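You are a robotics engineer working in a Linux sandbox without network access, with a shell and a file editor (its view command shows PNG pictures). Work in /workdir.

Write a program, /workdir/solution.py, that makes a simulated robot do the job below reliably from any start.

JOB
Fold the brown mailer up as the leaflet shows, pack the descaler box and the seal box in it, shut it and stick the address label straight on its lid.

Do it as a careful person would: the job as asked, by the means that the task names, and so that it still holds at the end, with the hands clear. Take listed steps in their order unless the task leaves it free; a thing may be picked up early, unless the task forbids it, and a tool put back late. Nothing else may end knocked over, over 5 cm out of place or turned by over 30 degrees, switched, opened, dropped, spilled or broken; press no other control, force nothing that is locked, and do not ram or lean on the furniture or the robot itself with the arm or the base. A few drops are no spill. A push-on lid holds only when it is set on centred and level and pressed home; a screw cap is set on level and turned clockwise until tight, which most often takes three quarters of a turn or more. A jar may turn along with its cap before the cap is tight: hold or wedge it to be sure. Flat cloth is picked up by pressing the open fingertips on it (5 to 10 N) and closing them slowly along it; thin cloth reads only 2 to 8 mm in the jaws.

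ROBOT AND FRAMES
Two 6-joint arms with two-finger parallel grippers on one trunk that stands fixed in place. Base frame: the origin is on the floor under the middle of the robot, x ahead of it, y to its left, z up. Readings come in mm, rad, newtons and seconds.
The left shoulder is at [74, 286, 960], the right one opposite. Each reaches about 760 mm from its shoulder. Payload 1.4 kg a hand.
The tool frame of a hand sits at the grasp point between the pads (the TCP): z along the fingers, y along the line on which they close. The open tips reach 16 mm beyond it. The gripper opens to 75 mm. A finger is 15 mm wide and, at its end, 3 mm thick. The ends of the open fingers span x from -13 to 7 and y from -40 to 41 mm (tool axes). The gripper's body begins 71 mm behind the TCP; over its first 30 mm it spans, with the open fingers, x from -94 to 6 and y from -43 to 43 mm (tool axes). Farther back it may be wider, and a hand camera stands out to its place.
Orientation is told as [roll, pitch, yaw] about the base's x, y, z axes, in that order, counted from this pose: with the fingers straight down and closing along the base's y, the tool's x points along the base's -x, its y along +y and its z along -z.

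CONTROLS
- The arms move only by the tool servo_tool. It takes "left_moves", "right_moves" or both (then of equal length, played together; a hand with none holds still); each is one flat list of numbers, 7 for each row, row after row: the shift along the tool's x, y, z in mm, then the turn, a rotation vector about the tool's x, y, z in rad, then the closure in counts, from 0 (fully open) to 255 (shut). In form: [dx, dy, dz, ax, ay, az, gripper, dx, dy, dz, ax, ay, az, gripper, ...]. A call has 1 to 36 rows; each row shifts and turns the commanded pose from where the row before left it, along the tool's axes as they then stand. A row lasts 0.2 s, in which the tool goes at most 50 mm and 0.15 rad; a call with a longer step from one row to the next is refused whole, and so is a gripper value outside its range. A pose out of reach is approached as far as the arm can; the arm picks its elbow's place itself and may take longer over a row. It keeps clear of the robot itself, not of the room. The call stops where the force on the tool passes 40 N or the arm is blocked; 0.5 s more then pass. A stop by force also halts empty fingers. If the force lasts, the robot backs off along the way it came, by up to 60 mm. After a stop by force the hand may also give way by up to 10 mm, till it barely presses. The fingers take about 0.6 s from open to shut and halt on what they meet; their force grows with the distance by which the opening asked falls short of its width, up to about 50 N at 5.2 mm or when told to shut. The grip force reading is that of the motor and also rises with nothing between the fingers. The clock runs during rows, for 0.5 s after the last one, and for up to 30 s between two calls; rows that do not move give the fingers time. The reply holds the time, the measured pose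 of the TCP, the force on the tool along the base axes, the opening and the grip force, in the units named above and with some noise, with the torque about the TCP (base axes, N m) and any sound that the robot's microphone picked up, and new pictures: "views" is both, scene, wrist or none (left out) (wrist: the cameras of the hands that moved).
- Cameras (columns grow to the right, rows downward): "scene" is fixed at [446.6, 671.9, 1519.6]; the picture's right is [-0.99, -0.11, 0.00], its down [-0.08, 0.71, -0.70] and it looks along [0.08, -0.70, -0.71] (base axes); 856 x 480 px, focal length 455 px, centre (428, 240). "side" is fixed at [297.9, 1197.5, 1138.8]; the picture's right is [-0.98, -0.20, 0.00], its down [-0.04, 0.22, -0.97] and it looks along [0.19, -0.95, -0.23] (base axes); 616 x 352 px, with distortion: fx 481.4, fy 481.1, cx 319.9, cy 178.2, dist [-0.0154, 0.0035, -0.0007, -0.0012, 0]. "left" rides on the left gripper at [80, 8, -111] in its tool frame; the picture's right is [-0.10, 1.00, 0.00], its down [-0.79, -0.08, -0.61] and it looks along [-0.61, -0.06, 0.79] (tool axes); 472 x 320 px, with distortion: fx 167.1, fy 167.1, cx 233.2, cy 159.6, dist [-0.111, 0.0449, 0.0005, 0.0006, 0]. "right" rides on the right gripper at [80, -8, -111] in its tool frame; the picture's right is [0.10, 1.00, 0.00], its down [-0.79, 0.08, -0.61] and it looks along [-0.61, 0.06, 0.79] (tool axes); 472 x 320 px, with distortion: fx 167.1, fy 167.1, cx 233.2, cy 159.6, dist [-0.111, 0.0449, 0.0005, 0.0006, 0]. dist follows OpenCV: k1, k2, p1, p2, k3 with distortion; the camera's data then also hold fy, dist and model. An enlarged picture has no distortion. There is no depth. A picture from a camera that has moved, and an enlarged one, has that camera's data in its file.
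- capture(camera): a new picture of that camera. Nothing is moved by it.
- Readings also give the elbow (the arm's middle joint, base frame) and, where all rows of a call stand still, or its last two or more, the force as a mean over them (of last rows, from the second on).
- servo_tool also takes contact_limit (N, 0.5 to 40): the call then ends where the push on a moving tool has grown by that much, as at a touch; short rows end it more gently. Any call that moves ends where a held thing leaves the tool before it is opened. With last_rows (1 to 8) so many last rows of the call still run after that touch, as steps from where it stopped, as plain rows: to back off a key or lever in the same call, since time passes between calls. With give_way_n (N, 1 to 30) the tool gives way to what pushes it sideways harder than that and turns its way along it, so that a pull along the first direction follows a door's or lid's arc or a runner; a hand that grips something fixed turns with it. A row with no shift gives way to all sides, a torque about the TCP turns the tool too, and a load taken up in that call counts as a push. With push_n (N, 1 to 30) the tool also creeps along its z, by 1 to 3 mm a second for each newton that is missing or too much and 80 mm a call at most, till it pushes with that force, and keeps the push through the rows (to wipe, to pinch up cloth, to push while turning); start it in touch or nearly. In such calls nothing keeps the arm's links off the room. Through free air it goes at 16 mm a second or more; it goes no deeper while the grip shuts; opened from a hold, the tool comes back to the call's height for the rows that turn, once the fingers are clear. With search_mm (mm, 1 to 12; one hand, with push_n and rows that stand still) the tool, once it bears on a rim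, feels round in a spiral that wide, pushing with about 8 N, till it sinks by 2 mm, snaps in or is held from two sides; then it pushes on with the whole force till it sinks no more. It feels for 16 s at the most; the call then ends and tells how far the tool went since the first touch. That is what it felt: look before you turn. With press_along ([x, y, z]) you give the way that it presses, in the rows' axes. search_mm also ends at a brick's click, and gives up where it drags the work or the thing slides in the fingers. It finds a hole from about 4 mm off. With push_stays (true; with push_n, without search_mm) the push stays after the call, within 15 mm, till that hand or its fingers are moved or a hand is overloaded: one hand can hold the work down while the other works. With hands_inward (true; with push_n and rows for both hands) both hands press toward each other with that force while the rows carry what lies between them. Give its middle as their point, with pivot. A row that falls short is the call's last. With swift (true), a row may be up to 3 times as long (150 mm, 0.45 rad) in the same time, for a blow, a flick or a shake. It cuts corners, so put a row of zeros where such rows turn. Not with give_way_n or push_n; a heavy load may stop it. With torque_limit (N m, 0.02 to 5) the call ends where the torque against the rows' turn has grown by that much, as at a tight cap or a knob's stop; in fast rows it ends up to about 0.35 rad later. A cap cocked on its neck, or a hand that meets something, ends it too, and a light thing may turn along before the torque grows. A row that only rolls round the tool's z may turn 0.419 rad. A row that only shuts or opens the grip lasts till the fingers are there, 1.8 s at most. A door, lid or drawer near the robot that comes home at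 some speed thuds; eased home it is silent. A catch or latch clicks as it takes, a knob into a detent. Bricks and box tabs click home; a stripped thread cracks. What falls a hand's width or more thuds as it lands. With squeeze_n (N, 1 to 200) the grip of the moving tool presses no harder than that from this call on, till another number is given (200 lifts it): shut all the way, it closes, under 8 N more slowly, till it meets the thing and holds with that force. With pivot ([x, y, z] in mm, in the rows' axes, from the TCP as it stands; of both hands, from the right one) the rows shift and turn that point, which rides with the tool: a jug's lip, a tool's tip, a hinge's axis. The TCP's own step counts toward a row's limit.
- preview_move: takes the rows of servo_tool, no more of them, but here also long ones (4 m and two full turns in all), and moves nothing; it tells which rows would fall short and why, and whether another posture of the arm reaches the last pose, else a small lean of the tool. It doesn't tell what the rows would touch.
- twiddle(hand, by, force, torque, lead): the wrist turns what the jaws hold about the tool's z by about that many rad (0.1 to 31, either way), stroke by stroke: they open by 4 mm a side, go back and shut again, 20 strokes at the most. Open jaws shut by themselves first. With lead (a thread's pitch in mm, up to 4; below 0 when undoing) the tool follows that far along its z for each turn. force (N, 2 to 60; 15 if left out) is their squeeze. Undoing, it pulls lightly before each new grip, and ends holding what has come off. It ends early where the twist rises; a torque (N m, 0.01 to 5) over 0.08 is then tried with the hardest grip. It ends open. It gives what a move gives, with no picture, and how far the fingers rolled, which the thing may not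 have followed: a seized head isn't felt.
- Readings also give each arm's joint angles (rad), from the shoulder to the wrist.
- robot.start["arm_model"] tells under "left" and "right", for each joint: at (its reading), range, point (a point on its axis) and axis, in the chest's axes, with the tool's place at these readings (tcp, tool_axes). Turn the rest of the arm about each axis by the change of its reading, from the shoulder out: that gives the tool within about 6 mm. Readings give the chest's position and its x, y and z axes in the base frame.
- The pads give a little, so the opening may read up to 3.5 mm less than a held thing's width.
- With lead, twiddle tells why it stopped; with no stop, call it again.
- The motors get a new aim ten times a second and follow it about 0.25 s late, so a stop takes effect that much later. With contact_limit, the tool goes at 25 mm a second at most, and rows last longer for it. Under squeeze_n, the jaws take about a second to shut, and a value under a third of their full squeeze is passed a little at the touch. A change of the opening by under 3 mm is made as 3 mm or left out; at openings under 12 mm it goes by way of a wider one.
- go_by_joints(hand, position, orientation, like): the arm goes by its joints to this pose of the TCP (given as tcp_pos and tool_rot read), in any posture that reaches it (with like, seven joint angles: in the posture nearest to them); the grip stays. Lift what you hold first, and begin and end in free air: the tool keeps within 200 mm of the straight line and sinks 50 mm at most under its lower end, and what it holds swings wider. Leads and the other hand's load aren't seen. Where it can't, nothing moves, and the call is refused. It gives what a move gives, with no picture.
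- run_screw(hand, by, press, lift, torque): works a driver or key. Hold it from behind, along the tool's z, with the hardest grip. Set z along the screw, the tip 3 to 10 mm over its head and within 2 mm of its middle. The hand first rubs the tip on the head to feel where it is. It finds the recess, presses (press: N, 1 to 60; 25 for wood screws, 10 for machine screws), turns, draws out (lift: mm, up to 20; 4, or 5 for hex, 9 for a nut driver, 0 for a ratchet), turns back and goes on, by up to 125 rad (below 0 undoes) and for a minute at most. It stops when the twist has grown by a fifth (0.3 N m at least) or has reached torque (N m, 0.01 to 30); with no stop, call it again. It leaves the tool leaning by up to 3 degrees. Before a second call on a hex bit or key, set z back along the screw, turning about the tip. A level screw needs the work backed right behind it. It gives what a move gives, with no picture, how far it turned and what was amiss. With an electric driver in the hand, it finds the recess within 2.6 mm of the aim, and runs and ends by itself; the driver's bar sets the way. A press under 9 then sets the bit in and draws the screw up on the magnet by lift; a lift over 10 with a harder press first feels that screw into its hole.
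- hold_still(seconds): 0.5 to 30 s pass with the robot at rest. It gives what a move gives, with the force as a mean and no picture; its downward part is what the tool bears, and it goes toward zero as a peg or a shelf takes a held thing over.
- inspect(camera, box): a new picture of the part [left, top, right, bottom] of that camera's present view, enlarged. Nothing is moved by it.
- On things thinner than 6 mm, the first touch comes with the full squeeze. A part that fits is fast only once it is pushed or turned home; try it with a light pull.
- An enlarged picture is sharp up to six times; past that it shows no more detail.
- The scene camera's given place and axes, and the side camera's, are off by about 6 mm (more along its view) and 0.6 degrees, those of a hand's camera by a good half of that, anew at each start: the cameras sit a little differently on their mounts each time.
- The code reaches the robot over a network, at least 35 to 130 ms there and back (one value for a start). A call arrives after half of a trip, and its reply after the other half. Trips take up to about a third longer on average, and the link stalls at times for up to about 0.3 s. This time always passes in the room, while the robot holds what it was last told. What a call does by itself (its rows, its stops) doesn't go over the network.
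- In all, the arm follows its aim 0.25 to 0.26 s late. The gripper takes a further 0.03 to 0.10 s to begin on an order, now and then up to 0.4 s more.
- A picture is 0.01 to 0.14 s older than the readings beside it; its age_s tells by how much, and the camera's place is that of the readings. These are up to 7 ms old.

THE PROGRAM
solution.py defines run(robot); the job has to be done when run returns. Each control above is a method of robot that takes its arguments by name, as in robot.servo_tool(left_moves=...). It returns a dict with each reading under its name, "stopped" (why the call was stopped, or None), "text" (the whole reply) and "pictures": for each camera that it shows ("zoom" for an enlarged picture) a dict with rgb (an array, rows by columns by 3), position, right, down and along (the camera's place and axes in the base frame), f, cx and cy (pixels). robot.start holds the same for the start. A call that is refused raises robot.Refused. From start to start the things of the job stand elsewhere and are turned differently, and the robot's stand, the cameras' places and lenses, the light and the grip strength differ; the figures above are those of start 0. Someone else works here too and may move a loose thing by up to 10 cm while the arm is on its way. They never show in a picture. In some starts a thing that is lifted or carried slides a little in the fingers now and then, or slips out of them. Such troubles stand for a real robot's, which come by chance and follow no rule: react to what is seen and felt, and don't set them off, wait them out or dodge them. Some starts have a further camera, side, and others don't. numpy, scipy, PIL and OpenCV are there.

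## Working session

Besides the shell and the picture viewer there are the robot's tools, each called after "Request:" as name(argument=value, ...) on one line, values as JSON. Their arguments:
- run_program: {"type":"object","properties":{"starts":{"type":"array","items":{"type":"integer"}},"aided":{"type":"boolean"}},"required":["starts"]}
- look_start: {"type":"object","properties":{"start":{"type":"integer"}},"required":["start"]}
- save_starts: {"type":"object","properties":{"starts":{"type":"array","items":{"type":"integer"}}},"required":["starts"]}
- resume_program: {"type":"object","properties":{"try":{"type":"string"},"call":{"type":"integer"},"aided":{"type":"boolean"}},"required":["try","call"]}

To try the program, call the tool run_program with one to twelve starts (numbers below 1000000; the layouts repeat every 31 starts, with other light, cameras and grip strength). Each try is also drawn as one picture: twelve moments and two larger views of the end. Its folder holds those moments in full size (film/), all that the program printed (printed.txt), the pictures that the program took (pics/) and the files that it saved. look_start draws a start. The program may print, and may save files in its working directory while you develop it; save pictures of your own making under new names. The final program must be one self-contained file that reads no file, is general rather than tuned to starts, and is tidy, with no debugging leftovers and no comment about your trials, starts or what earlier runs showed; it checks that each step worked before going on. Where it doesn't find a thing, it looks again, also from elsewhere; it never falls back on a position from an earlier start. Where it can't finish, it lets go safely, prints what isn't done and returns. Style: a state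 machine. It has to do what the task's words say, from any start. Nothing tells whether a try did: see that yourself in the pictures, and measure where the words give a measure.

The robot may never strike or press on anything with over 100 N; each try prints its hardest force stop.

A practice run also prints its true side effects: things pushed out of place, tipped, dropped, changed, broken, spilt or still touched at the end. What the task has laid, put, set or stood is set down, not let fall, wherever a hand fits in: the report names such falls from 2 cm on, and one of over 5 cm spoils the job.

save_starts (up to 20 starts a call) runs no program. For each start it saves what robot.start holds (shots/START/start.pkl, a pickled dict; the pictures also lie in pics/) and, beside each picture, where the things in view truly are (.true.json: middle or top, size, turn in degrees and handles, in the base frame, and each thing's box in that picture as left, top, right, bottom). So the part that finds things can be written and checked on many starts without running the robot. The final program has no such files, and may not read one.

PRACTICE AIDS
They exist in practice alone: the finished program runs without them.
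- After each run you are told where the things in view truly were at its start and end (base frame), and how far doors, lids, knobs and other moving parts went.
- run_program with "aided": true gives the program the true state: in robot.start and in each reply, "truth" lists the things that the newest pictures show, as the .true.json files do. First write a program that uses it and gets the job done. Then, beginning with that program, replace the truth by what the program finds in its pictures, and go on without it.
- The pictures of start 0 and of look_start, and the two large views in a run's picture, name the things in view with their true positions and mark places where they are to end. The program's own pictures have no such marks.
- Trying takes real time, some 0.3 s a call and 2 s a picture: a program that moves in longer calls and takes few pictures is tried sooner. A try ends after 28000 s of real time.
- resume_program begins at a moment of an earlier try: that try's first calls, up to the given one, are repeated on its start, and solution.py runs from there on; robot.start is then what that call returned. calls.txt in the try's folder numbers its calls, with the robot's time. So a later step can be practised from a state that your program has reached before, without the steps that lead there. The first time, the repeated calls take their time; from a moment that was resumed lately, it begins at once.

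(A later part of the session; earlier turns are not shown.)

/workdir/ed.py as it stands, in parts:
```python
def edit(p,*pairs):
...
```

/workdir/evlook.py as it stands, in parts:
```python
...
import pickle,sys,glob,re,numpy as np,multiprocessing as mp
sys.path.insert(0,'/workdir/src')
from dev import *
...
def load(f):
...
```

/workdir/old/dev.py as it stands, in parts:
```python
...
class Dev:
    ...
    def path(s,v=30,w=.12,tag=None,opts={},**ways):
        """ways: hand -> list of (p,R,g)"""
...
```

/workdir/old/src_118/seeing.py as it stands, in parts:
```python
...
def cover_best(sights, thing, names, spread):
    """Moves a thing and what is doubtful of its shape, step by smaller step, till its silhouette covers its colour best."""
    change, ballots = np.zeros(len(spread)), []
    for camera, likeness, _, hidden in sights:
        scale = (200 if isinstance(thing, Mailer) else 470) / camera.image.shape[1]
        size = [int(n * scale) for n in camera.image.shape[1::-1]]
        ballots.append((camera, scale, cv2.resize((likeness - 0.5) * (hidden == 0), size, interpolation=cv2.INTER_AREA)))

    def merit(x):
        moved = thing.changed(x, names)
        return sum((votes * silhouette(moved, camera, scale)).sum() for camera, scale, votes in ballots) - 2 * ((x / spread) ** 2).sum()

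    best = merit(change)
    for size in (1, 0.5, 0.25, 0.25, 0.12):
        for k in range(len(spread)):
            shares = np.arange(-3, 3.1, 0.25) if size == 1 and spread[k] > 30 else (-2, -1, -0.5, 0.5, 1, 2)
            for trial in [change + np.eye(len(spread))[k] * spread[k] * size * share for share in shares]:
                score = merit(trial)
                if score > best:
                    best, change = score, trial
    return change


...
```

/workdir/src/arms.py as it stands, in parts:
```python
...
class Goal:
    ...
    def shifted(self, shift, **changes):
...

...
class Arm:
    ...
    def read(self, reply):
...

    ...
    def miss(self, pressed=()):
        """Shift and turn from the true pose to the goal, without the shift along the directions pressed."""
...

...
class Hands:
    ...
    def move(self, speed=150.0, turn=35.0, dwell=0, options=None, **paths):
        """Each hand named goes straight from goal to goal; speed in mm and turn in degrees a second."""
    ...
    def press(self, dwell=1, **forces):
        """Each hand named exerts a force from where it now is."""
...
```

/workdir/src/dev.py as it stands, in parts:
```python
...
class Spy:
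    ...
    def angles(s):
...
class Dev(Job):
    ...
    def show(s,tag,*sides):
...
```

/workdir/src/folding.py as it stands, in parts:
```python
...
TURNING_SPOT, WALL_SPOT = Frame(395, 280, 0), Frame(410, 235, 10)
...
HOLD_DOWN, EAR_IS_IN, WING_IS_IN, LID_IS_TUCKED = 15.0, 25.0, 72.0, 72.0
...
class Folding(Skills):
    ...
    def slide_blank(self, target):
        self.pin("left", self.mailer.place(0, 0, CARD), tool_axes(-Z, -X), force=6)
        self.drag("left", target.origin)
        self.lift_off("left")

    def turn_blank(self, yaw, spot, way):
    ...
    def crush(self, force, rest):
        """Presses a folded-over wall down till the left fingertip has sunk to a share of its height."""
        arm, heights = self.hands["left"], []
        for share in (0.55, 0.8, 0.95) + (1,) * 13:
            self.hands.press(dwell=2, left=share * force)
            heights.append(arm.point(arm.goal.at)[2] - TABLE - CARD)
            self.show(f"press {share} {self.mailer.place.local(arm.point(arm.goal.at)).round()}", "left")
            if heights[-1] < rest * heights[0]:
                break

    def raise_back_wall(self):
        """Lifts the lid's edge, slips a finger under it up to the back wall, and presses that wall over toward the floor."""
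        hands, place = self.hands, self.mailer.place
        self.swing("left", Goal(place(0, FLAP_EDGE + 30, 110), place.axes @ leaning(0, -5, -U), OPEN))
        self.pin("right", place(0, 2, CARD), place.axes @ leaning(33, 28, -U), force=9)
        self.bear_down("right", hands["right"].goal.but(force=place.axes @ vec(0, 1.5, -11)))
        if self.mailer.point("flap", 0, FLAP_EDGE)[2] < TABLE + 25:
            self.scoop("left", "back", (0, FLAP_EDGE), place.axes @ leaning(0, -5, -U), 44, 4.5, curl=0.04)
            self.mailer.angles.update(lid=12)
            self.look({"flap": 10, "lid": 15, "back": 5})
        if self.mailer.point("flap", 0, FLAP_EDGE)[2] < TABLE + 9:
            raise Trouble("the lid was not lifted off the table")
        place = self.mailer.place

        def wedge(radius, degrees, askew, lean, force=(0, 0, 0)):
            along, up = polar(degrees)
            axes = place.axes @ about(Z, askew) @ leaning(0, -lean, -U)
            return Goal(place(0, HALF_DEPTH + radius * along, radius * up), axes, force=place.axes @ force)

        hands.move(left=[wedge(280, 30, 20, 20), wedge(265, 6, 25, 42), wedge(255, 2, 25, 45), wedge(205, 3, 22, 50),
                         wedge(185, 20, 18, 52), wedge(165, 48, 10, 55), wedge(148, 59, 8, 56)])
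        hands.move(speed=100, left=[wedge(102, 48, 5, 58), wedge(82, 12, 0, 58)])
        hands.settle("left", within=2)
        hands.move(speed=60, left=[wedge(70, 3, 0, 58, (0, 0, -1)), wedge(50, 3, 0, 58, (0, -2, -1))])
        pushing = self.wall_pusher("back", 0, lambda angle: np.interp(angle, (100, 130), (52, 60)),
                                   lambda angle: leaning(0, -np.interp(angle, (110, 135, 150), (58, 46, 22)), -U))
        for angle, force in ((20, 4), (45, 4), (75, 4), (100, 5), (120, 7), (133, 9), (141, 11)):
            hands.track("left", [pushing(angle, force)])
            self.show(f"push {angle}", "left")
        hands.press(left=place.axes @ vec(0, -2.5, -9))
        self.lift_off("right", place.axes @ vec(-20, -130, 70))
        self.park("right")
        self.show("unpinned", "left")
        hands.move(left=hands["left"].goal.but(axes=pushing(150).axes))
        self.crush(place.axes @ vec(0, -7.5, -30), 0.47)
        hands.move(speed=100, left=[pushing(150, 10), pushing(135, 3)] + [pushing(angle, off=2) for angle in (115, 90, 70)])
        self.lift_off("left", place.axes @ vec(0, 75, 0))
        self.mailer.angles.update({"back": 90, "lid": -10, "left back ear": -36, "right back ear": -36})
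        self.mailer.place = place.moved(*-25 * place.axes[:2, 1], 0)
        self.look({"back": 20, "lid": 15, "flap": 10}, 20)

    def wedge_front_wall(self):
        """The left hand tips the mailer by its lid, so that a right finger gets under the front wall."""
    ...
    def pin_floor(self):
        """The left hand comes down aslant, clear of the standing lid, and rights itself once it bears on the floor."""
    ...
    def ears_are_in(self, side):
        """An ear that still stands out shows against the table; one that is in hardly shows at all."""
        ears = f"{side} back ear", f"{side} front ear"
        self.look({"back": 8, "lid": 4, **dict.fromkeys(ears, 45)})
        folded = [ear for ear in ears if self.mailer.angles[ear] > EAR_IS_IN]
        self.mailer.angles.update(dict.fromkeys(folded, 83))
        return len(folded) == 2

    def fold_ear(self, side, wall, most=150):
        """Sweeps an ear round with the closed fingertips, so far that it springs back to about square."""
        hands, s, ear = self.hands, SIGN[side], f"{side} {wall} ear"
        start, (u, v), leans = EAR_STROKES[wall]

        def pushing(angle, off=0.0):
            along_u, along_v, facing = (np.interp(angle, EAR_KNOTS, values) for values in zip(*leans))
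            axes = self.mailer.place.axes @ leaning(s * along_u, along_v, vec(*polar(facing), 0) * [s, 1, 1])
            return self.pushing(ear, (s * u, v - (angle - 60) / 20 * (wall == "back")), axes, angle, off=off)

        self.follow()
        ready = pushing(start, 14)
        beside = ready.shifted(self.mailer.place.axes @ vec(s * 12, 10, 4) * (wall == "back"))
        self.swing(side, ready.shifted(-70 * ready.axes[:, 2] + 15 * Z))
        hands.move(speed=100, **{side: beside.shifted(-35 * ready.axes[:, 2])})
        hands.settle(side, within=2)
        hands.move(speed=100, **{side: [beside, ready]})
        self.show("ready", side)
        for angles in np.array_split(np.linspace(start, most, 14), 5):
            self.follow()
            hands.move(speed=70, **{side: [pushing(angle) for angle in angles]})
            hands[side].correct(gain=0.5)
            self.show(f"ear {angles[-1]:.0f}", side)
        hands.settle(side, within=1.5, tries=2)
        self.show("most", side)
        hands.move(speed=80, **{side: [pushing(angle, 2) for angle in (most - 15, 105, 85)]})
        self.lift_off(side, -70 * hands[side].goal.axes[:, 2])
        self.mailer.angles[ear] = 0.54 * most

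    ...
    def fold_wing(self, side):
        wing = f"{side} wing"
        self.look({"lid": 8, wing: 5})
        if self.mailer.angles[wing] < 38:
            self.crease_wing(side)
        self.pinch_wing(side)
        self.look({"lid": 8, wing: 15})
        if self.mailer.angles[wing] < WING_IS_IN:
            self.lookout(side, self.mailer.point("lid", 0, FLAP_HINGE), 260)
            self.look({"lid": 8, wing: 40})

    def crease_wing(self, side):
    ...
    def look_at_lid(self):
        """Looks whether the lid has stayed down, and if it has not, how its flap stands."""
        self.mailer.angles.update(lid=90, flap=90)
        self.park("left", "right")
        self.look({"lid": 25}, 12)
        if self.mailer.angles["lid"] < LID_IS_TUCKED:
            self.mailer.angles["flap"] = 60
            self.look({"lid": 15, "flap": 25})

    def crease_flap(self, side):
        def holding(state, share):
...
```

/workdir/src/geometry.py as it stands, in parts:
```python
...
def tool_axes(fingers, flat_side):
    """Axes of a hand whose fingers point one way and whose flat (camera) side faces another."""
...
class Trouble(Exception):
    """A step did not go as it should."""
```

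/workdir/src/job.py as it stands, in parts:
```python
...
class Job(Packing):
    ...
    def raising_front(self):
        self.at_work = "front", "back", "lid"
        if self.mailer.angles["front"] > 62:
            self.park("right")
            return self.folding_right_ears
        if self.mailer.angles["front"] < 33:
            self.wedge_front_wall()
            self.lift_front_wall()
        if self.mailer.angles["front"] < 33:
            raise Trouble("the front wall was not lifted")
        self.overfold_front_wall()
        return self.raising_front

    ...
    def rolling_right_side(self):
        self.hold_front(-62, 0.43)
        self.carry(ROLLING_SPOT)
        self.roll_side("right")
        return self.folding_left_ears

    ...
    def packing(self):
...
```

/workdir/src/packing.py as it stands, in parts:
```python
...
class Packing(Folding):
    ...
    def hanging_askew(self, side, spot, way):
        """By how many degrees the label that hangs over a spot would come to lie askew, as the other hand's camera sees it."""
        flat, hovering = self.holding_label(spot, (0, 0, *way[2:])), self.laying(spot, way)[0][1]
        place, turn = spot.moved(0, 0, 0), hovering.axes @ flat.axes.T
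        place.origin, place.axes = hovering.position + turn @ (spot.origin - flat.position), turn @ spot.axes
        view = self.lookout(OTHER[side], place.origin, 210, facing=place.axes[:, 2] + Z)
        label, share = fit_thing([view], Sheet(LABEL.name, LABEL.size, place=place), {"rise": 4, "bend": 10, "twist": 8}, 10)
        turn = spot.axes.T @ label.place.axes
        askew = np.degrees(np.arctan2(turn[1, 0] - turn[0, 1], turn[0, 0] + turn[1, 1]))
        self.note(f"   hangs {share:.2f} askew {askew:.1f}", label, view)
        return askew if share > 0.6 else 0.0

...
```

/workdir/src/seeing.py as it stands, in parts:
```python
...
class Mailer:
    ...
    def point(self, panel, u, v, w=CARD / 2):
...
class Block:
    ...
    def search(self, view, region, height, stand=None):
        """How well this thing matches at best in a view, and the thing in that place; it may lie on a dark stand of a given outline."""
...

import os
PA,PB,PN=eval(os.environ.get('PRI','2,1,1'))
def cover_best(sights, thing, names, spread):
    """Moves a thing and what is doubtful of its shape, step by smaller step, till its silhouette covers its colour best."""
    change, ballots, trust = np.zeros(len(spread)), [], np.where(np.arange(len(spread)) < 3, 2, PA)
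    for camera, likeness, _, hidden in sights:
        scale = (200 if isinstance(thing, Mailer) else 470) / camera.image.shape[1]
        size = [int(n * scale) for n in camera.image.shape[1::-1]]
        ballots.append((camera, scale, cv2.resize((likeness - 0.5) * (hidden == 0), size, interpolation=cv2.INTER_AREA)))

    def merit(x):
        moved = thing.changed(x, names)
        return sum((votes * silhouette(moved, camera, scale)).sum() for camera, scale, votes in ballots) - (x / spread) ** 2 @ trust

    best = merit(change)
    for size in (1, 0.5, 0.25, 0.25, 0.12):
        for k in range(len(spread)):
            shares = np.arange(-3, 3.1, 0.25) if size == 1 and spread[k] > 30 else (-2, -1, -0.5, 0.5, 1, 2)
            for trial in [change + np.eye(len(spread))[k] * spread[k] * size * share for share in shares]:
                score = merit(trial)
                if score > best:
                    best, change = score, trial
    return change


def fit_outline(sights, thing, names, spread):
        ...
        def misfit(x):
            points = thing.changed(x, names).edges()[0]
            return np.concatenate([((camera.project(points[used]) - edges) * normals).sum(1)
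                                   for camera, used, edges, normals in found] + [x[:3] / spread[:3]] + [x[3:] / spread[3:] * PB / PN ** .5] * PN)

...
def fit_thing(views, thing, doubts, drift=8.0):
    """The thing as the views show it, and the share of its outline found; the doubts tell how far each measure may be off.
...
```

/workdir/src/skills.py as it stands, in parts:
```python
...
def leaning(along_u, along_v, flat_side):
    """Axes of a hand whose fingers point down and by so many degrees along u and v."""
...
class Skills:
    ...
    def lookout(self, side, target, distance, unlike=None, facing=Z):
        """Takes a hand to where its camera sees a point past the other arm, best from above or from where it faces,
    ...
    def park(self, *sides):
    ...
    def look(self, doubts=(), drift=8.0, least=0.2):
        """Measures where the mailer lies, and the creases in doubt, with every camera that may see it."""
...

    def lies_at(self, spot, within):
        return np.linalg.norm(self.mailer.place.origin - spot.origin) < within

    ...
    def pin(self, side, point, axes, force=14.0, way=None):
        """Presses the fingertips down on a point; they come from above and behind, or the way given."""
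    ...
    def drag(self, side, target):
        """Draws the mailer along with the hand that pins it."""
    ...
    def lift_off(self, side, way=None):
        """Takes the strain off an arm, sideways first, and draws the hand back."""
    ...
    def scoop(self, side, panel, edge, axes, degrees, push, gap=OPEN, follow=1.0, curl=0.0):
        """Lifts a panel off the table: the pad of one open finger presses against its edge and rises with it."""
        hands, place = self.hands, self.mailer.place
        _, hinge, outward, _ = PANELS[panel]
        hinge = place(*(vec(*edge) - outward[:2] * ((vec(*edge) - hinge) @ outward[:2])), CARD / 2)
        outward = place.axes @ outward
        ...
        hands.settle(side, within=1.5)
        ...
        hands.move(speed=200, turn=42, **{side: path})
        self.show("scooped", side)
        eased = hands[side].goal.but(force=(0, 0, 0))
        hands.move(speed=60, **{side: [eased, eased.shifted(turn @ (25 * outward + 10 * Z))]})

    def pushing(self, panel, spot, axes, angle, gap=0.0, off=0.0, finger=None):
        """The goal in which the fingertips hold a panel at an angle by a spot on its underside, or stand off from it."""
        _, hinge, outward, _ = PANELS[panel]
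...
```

```bash
cd /workdir && cat > /tmp/cmp.py <<'EOF'
import pickle,numpy as np,sys
A,B=(pickle.load(open(f'/tmp/ev_{t}.pkl','rb')) for t in sys.argv[1:3]);A={x[0]:x for x in A}
for f,st,q,d,a in B:
    o=A[f][4]
    bad={n:'%.0f>%.0f/%.0f(%.0f,%d)'%(o[n][0],*v) for n,v in a.items() if (abs(v[0]-v[1])>9 or abs(v[0]-v[1])>abs(o[n][0]-v[1])+3) and not('ear' in n and v[3]>20 and min(v[:2])>30) and not (n=='front' and v[1]==0)}
    if bad: print(f[14:-4].replace('_start','_').replace('/look_0',' '),st[:14],'%.2f'%q,*('%s %s'%x for x in bad.items()))
EOF
python3 /tmp/cmp.py old a; time PRI=16,3,25 python3 evlook.py b;python3 /tmp/cmp.py a b
```

```text
117_87 711 folding_right_ 0.74 right wing 34>42/91(43,5)
117_87 786 shutting 0.96 flap 42>42/53(39,15)
117_88 875 checking 0.54 lid 57>42/91(49,15) flap 95>69/88(60,25)
117_90 184 raising_front 0.71 lid -10>-10/0(-11,5)
117_90 547 placing_for_wi 0.81 lid 11>9/-1(6,8)
117_91 724 folding_right_ 0.77 right wing 99>102/90(91,20)
119_100 213 raising_back 0.73 back 102>105/99(90,20) lid -9>-14/-4(-10,15)
119_101 190 raising_back 0.82 lid -14>-14/-3(-10,15)
119_101 207 raising_front 0.67 lid -11>-11/0(-14,5)
119_101 473 raising_left_s 0.78 left outer 43>43/52(45,20)
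119_101 686 folding_left_w 0.75 left wing 78>82/91(91,15)
119_101 784 shutting 0.67 flap 46>46/55(58,15)
119_101 794 shutting 0.67 flap 45>45/55(46,15)
119_102 257 folding_right_ 0.88 right back ear -35>-36/-45(-36,8)
119_102 456 raising_left_s 0.60 left outer 42>40/52(45,20)
119_102 712 folding_right_ 0.56 right wing 104>105/93(91,15)
119_102 744 placing_for_li 0.68 lid -15>-15/-6(-15,10)
119_102 800 shutting 0.78 lid 81>81/91(90,25)
119_102 808 pressing_lid 0.80 lid 81>81/91(90,25)
119_102 828 sticking_label 0.87 lid 80>80/91(81,3)
119_104 461 raising_left_s 0.79 left outer 43>43/53(45,20)
119_92 437 raising_left_s 0.81 left outer 42>42/52(45,20)
119_94 426 folding_left_e 0.76 left front ear 11>11/75(11,8)
119_94 458 folding_left_e 0.74 left front ear 3>3/82(3,8)
119_94 490 folding_left_e 0.74 left front ear -2>-2/86(0,8)
119_94 523 folding_left_e 0.74 left front ear 2>3/88(3,8)
119_95 175 raising_back 0.84 lid -14>-14/-4(-10,15)
119_97 184 raising_back 0.37 back 160>148/56(90,20) lid -27>-20/-6(-10,15)
front      n  23 med 10.6 p90 15.8 p99 19.6 >10:12 >20:1
back       n  72 med 1.9 p90 5.2 p99 30.8 >10:1 >20:1
lid        n 147 med 1.7 p90 8.6 p99 11.4 >10:6 >20:1
wing       n  19 med 4.5 p90 11.5 p99 42.1 >10:3 >20:1
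flap       n  40 med 3.1 p90 7.5 p99 21.0 >10:3 >20:1
outer      n  24 med 3.4 p90 9.8 p99 13.2 >10:2 >20:0
rim        n  15 med 2.4 p90 6.5 p99 7.8 >10:0 >20:0
back ear   n  17 med 1.9 p90 5.3 p99 9.1 >10:0 >20:0
front ear  n  17 med 0.9 p90 81.2 p99 86.9 >10:4 >20:4
pos med 0.8 p90 2.2 p99 5.8 >8:1 yaw p90 0.7 p99 1.4 q 0.801
117_87 711 folding_right_ 0.76 right wing 42>42/91(43,5)
117_87 786 shutting 0.96 flap 42>41/53(39,15)
117_88 875 checking 0.50 lid 42>40/91(49,15) flap 69>61/88(60,25)
117_90 184 raising_front 0.70 lid -10>-10/0(-11,5)
117_90 547 placing_for_wi 0.81 lid 9>9/-1(6,8)
117_91 724 folding_right_ 0.79 right wing 102>102/90(91,20)
119_100 213 raising_back 0.74 lid -14>-13/-4(-10,15)
119_101 190 raising_back 0.82 lid -14>-13/-3(-10,15)
119_101 207 raising_front 0.66 lid -11>-12/0(-14,5)
119_101 247 raising_front 0.80 back 93>99/93(102,6) lid -1>-10/-1(-11,8)
119_101 473 raising_left_s 0.79 left outer 43>42/52(45,20)
119_101 794 shutting 0.66 flap 45>45/55(46,15)
119_102 257 folding_right_ 0.88 right back ear -36>-36/-45(-36,8)
119_102 456 raising_left_s 0.65 left outer 40>38/52(45,20)
119_102 712 folding_right_ 0.50 right wing 105>104/93(91,15)
119_102 744 placing_for_li 0.68 lid -15>-15/-6(-15,10)
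119_102 800 shutting 0.78 lid 81>81/91(90,25)
119_102 808 pressing_lid 0.80 lid 81>81/91(90,25)
119_102 828 sticking_label 0.86 lid 80>80/91(81,3)
119_104 461 raising_left_s 0.78 left outer 43>43/53(45,20)
119_92 437 raising_left_s 0.81 left outer 42>42/52(45,20)
119_94 426 folding_left_e 0.76 left front ear 11>11/75(11,8)
119_94 458 folding_left_e 0.74 left front ear 3>3/82(3,8)
119_94 490 folding_left_e 0.72 left front ear -2>-1/86(0,8)
119_94 523 folding_left_e 0.75 left front ear 3>3/88(3,8)
119_95 175 raising_back 0.84 lid -14>-13/-4(-10,15)
119_97 184 raising_back 0.38 back 148>147/56(90,20) lid -20>-16/-6(-10,15)
119_98 762 folding_left_w 0.67 left wing 93>97/90(91,15)
real	2m22.033s
user	4m32.403s
sys	0m0.448s
```

```bash
cd /workdir && python3 - <<'EOF'
import pickle,sys,numpy as np,re,glob
sys.path.insert(0,'src')
from dev import *
for r in sorted(glob.glob('runs/119_*')):
    t=open(f'{r}/log.txt').read();n=int(re.search(r'#(\d+) on edge',t)[1]);n2=int(re.search(r'#(\d+) push 20',t)[1])
    W=pickle.load(open(f'{r}/wrench.pkl','rb'));L={x[0]:x for x in pickle.load(open(f'{r}/log.pkl','rb'))}
    arm=pickle.load(open(f'{r}/cp_raising_back.pkl','rb'))[2]['right'];P={}
    for k,h,aim,j,w in W:
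        if h=='right' and k in (n,n+1,n2-1,n2+6): arm.aim,arm.joints=aim,j;P[k]=arm.point()
    print(r[9:],*[(P[k]-P[n])[:2] for k in (n+1,n2-1,n2+6)],L[n][2][:7],L[n2+6][2][:7],re.search(r'press 0.55 (\[.*?\])',t)[1],re.search(r'unpinned \|l (\S+)',t)[1])
EOF
```

```text
start100 [-0.1 -1. ] [-0.2 -1.2] [ 0.1 -1.5] 394,247 395,244 [ 2. 17. 36.] e-1,-2,-1
start101 [-0.  -0.3] [-0.  -0.4] [ 0.3 -0.6] 406,251 406,251 [-1. 19. 34.] e0,1,-2
start102 [-0.  -0.3] [-0.1 -0.6] [ 0.3 -0.8] 413,239 414,238 [-1. 18. 34.] e-1,1,-3
start104 [ 0.6 -0.3] [ 0.  -0.1] [ 0.  -0.3] 403,229 403,229 [-0. 24. 31.] e1,4,-4
start92 [ 0.  -0.1] [ 0.1 -0.2] [ 0.3 -0.3] 400,246 401,245 [-3. 17. 35.] e-0,-2,-1
start93 [ 0.3 -0.3] [ 0.1 -0.4] [ 0.3 -1. ] 400,241 400,239 [-2. 17. 35.] e-0,-1,-1
start94 [-0.1  0. ] [-0.  -0.1] [ 0.2 -0.2] 412,238 412,238 [ 0. 18. 34.] e1,2,-3
start95 [ 0.  -0.1] [ 0.2 -0.2] [ 0.2 -0.1] 392,237 392,237 [ 0. 22. 33.] e0,1,-3
start96 [-0.  -0.4] [-0.2 -0.6] [ 0.5 -1.3] 416,241 416,240 [-1. 16. 34.] e-0,1,-2
start97 [-0.3 -2.4] [  4.1 -12.6] [  4.2 -12.6] 400,241 405,220 [-3. 32.  1.] e2,9,-14
start98 [ 0.  -0.1] [ 0.2 -0.4] [ 0.5 -0.6] 402,240 402,240 [-1. 23. 31.] e1,5,-4
start99 [ 0.4 -0.2] [ 0.2 -0.3] [ 0.4 -0.6] 373,228 373,228 [-1. 18. 35.] e-0,-0,-2
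```

```bash
cd /workdir && cat > /tmp/e.py <<'EOF'
from ed import edit
edit('src/seeing.py',
(''' - (x / spread) ** 2 @ trust''',''' - 2 * (surprise(x, spread) ** 2).sum()'''),
('''    change, ballots, trust = np.zeros(len(spread)), [], np.where(np.arange(len(spread)) < 3, 2, PA)
''','''    change, ballots = np.zeros(len(spread)), []
'''),
('''[x[:3] / spread[:3]] + [x[3:] / spread[3:] * PB / PN ** .5] * PN)''','''[surprise(x, spread)])'''),
('''import os
PA,PB,PN=eval(os.environ.get('PRI','2,1,1'))
def cover_best(''','''def surprise(change, spread):
    """How unlikely a change is. That of a measure in doubt is told in many small parts, lest it pass for an outlier."""
    share = change / spread
    return np.r_[share[:3], np.tile(0.4 * share[3:], 25)]


def cover_best('''))
edit('src/packing.py',('{"rise": 4, "bend": 10, "twist": 8}','{"rise": 8, "bend": 20, "twist": 16}'))
edit('src/skills.py',
('''        self.show("scooped", side)
        eased = hands[side].goal.but(force=(0, 0, 0))
        hands.move(speed=60, **{side: [eased, eased.shifted(turn @ (25 * outward + 10 * Z))]})
''','''        self.show("scooped", side)
        slipped, eased = np.linalg.norm(hands[side].miss()[:3]) > 20, hands[side].goal.but(force=(0, 0, 0))
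        hands.move(speed=60, **{side: [eased, eased.shifted(turn @ (25 * outward + 10 * Z))]})
        if slipped:
            raise Trouble(f"the {side} finger slipped off the edge")
'''),
('''    def lies_at(self, spot, within):''','''    def look_closer(self, side, target, doubts):
        self.lookout(side, target, 260)
        self.look(doubts)

    def lies_at(self, spot, within):'''))
edit('src/folding.py',
('''        self.pin("left", self.mailer.place(0, 0, CARD), tool_axes(-Z, -X), force=6)
        self.drag("left", target.origin)
        self.lift_off("left")
''','''        if self.mailer.angles["back"] + self.mailer.angles["lid"] > 65:
            self.pin_floor()
        else:
            self.pin("left", self.mailer.place(0, 0, CARD), tool_axes(-Z, -X), force=6)
        self.drag("left", target.origin)
        self.lift_off("left", 110 * Z)
'''),
('''            if heights[-1] < rest * heights[0]:
''','''            if heights[0] < 20:
                raise Trouble("the wall slipped from under the finger")
            if heights[-1] < rest * heights[0]:
'''),
('''        if self.mailer.point("flap", 0, FLAP_EDGE)[2] < TABLE + 25:
            self.scoop("left", "back", (0, FLAP_EDGE), place.axes @ leaning(0, -5, -U), 44, 4.5, curl=0.04)
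            self.mailer.angles.update(lid=12)
            self.look({"flap": 10, "lid": 15, "back": 5})
        if self.mailer.point("flap", 0, FLAP_EDGE)[2] < TABLE + 9:
            raise Trouble("the lid was not lifted off the table")
        place = self.mailer.place
''','''        if self.mailer.point("flap", 0, FLAP_EDGE)[2] < TABLE + 25:
            self.scoop("left", "back", (0, FLAP_EDGE), place.axes @ leaning(0, -5, -U), 44, 4.5, curl=0.04)
            self.mailer.angles.update(lid=11)
            self.look({"flap": 5, "lid": 15, "back": 5})
        if self.mailer.point("flap", 0, FLAP_EDGE)[2] < TABLE + 20:
            raise Trouble("the lid was not lifted off the table")
        place, pinned = self.mailer.place, hands["right"].point()
'''),
('''            self.show(f"push {angle}", "left")
        hands.press(''','''            self.show(f"push {angle}", "left")
            if np.linalg.norm(hands["right"].point() - pinned) > 8:
                raise Trouble("the blank slid away")
        hands.press('''),
('''{"back": 90, "lid": -10, "left back ear"''','''{"back": 95, "lid": -4, "left back ear"'''),
('''        self.look({"back": 20, "lid": 15, "flap": 10}, 20)
''','''        self.look({"back": 20, "lid": 10, "flap": 5}, 20)
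'''),
(('''        ears = f"{side} back ear", f"{side} front ear"
''','''    def fold_ear(self'''),'''        ears = dict.fromkeys((f"{side} back ear", f"{side} front ear"), 45)
        self.look({"back": 8, "lid": 4, **ears})
        if min(map(self.mailer.angles.get, ears)) < EAR_IS_IN:
            self.look_closer(side, self.mailer.place(SIGN[side] * 120, 0, 30), ears)
        folded = [ear for ear in ears if self.mailer.angles[ear] > EAR_IS_IN]
        self.mailer.angles.update(dict.fromkeys(folded, 83))
        return len(folded) == 2

'''),
('''            self.lookout(side, self.mailer.point("lid", 0, FLAP_HINGE), 260)
            self.look({"lid": 8, wing: 40})
''','''            self.look_closer(side, self.mailer.point("lid", 0, FLAP_HINGE), {"lid": 8, wing: 40})
'''),
('''            self.mailer.angles["flap"] = 60
            self.look({"lid": 15, "flap": 25})
''','''            self.mailer.angles["flap"] = 60
            self.look_closer("left", self.mailer.place(0, -HALF_DEPTH, WALL), {"lid": 25, "flap": 40})
            self.park("left")
'''))
edit('src/job.py',
('''        self.at_work = "front", "back", "lid"
        if self.mailer.angles["front"] > 62:
            self.park("right")
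            return self.folding_right_ears
        if self.mailer.angles["front"] < 33:
            self.wedge_front_wall()
''','''        self.at_work = "front", "back", "lid", "flap"
        if self.mailer.angles["front"] > 62:
            self.park("right")
            return self.folding_right_ears
        if self.mailer.angles["front"] < 33:
            if self.mailer.angles["back"] < 72:
                return self.raising_back
            if not self.lies_at(WALL_SPOT, 90):
                self.slide_blank(WALL_SPOT)
                self.look({"back": 5, "lid": 8}, 20)
            self.wedge_front_wall()
'''))
EOF
PYTHONPATH=. python3 /tmp/e.py; python3 - <<'EOF'
import pickle,glob,sys,numpy as np
sys.path.insert(0,'/workdir/src')
from dev import *
# ears: does the stronger prior still see an ear that is out?  use looks taken before the ears were folded
import evlook
for f in sorted(glob.glob('/workdir/runs/119_start9[2-5]/look_*.pkl')):
    views,prior,doubts,drift,m,share,truth,st=evlook.load(f)
    if st in('folding_right_ears','folding_left_ears') and any('ear' in k for k in doubts) and 'fe=8' not in truth.replace('rfe=8','') and 'lfe=7' not in truth:
        side=st.split('_')[1];ears=dict.fromkeys((side+' back ear',side+' front ear'),45)
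        r,q=fit_thing(views,m.folded(dict.fromkeys(ears,81)),{"back": 8, "lid": 4,**ears});print(f[-22:],side,[round(r.angles[e]) for e in ears],[round(m.angles[e]) for e in ears],len(views))
EOF
```

```text
_start92/look_0248.pkl right [81, 81] [-42, -3] 2
_start92/look_0380.pkl left [-44, 72] [-44, -1] 3
_start93/look_0283.pkl right [159, 81] [-44, -2] 2
_start93/look_0414.pkl left [-44, 81] [-44, -1] 3
_start94/look_0252.pkl right [81, 81] [-35, -3] 2
_start94/look_0390.pkl left [-30, 71] [-30, -1] 3
_start95/look_0243.pkl right [81, 81] [-45, -1] 2
_start95/look_0383.pkl left [-43, 72] [-43, 0] 3
```

```bash
cd /workdir; ls; wc -l src/*.py
```

```text
build.py
driver.py
ed.py
evlook.py
fit.py
layouts.json
lg.py
mock.py
mont.py
off.py
old
pics
plot.py
rect.py
res.sh
runs
scan.py
seenstat.py
shots
solution.py
src
start0
state_a.pkl
state_b.pkl
t3.py
t_vis.py
tips.py
truepose.json
   356 src/arms.py
   269 src/cameras.py
    99 src/dev.py
   636 src/folding.py
    86 src/geometry.py
   272 src/job.py
    71 src/mailer.py
   412 src/packing.py
   277 src/seeing.py
   338 src/skills.py
  2816 total
```

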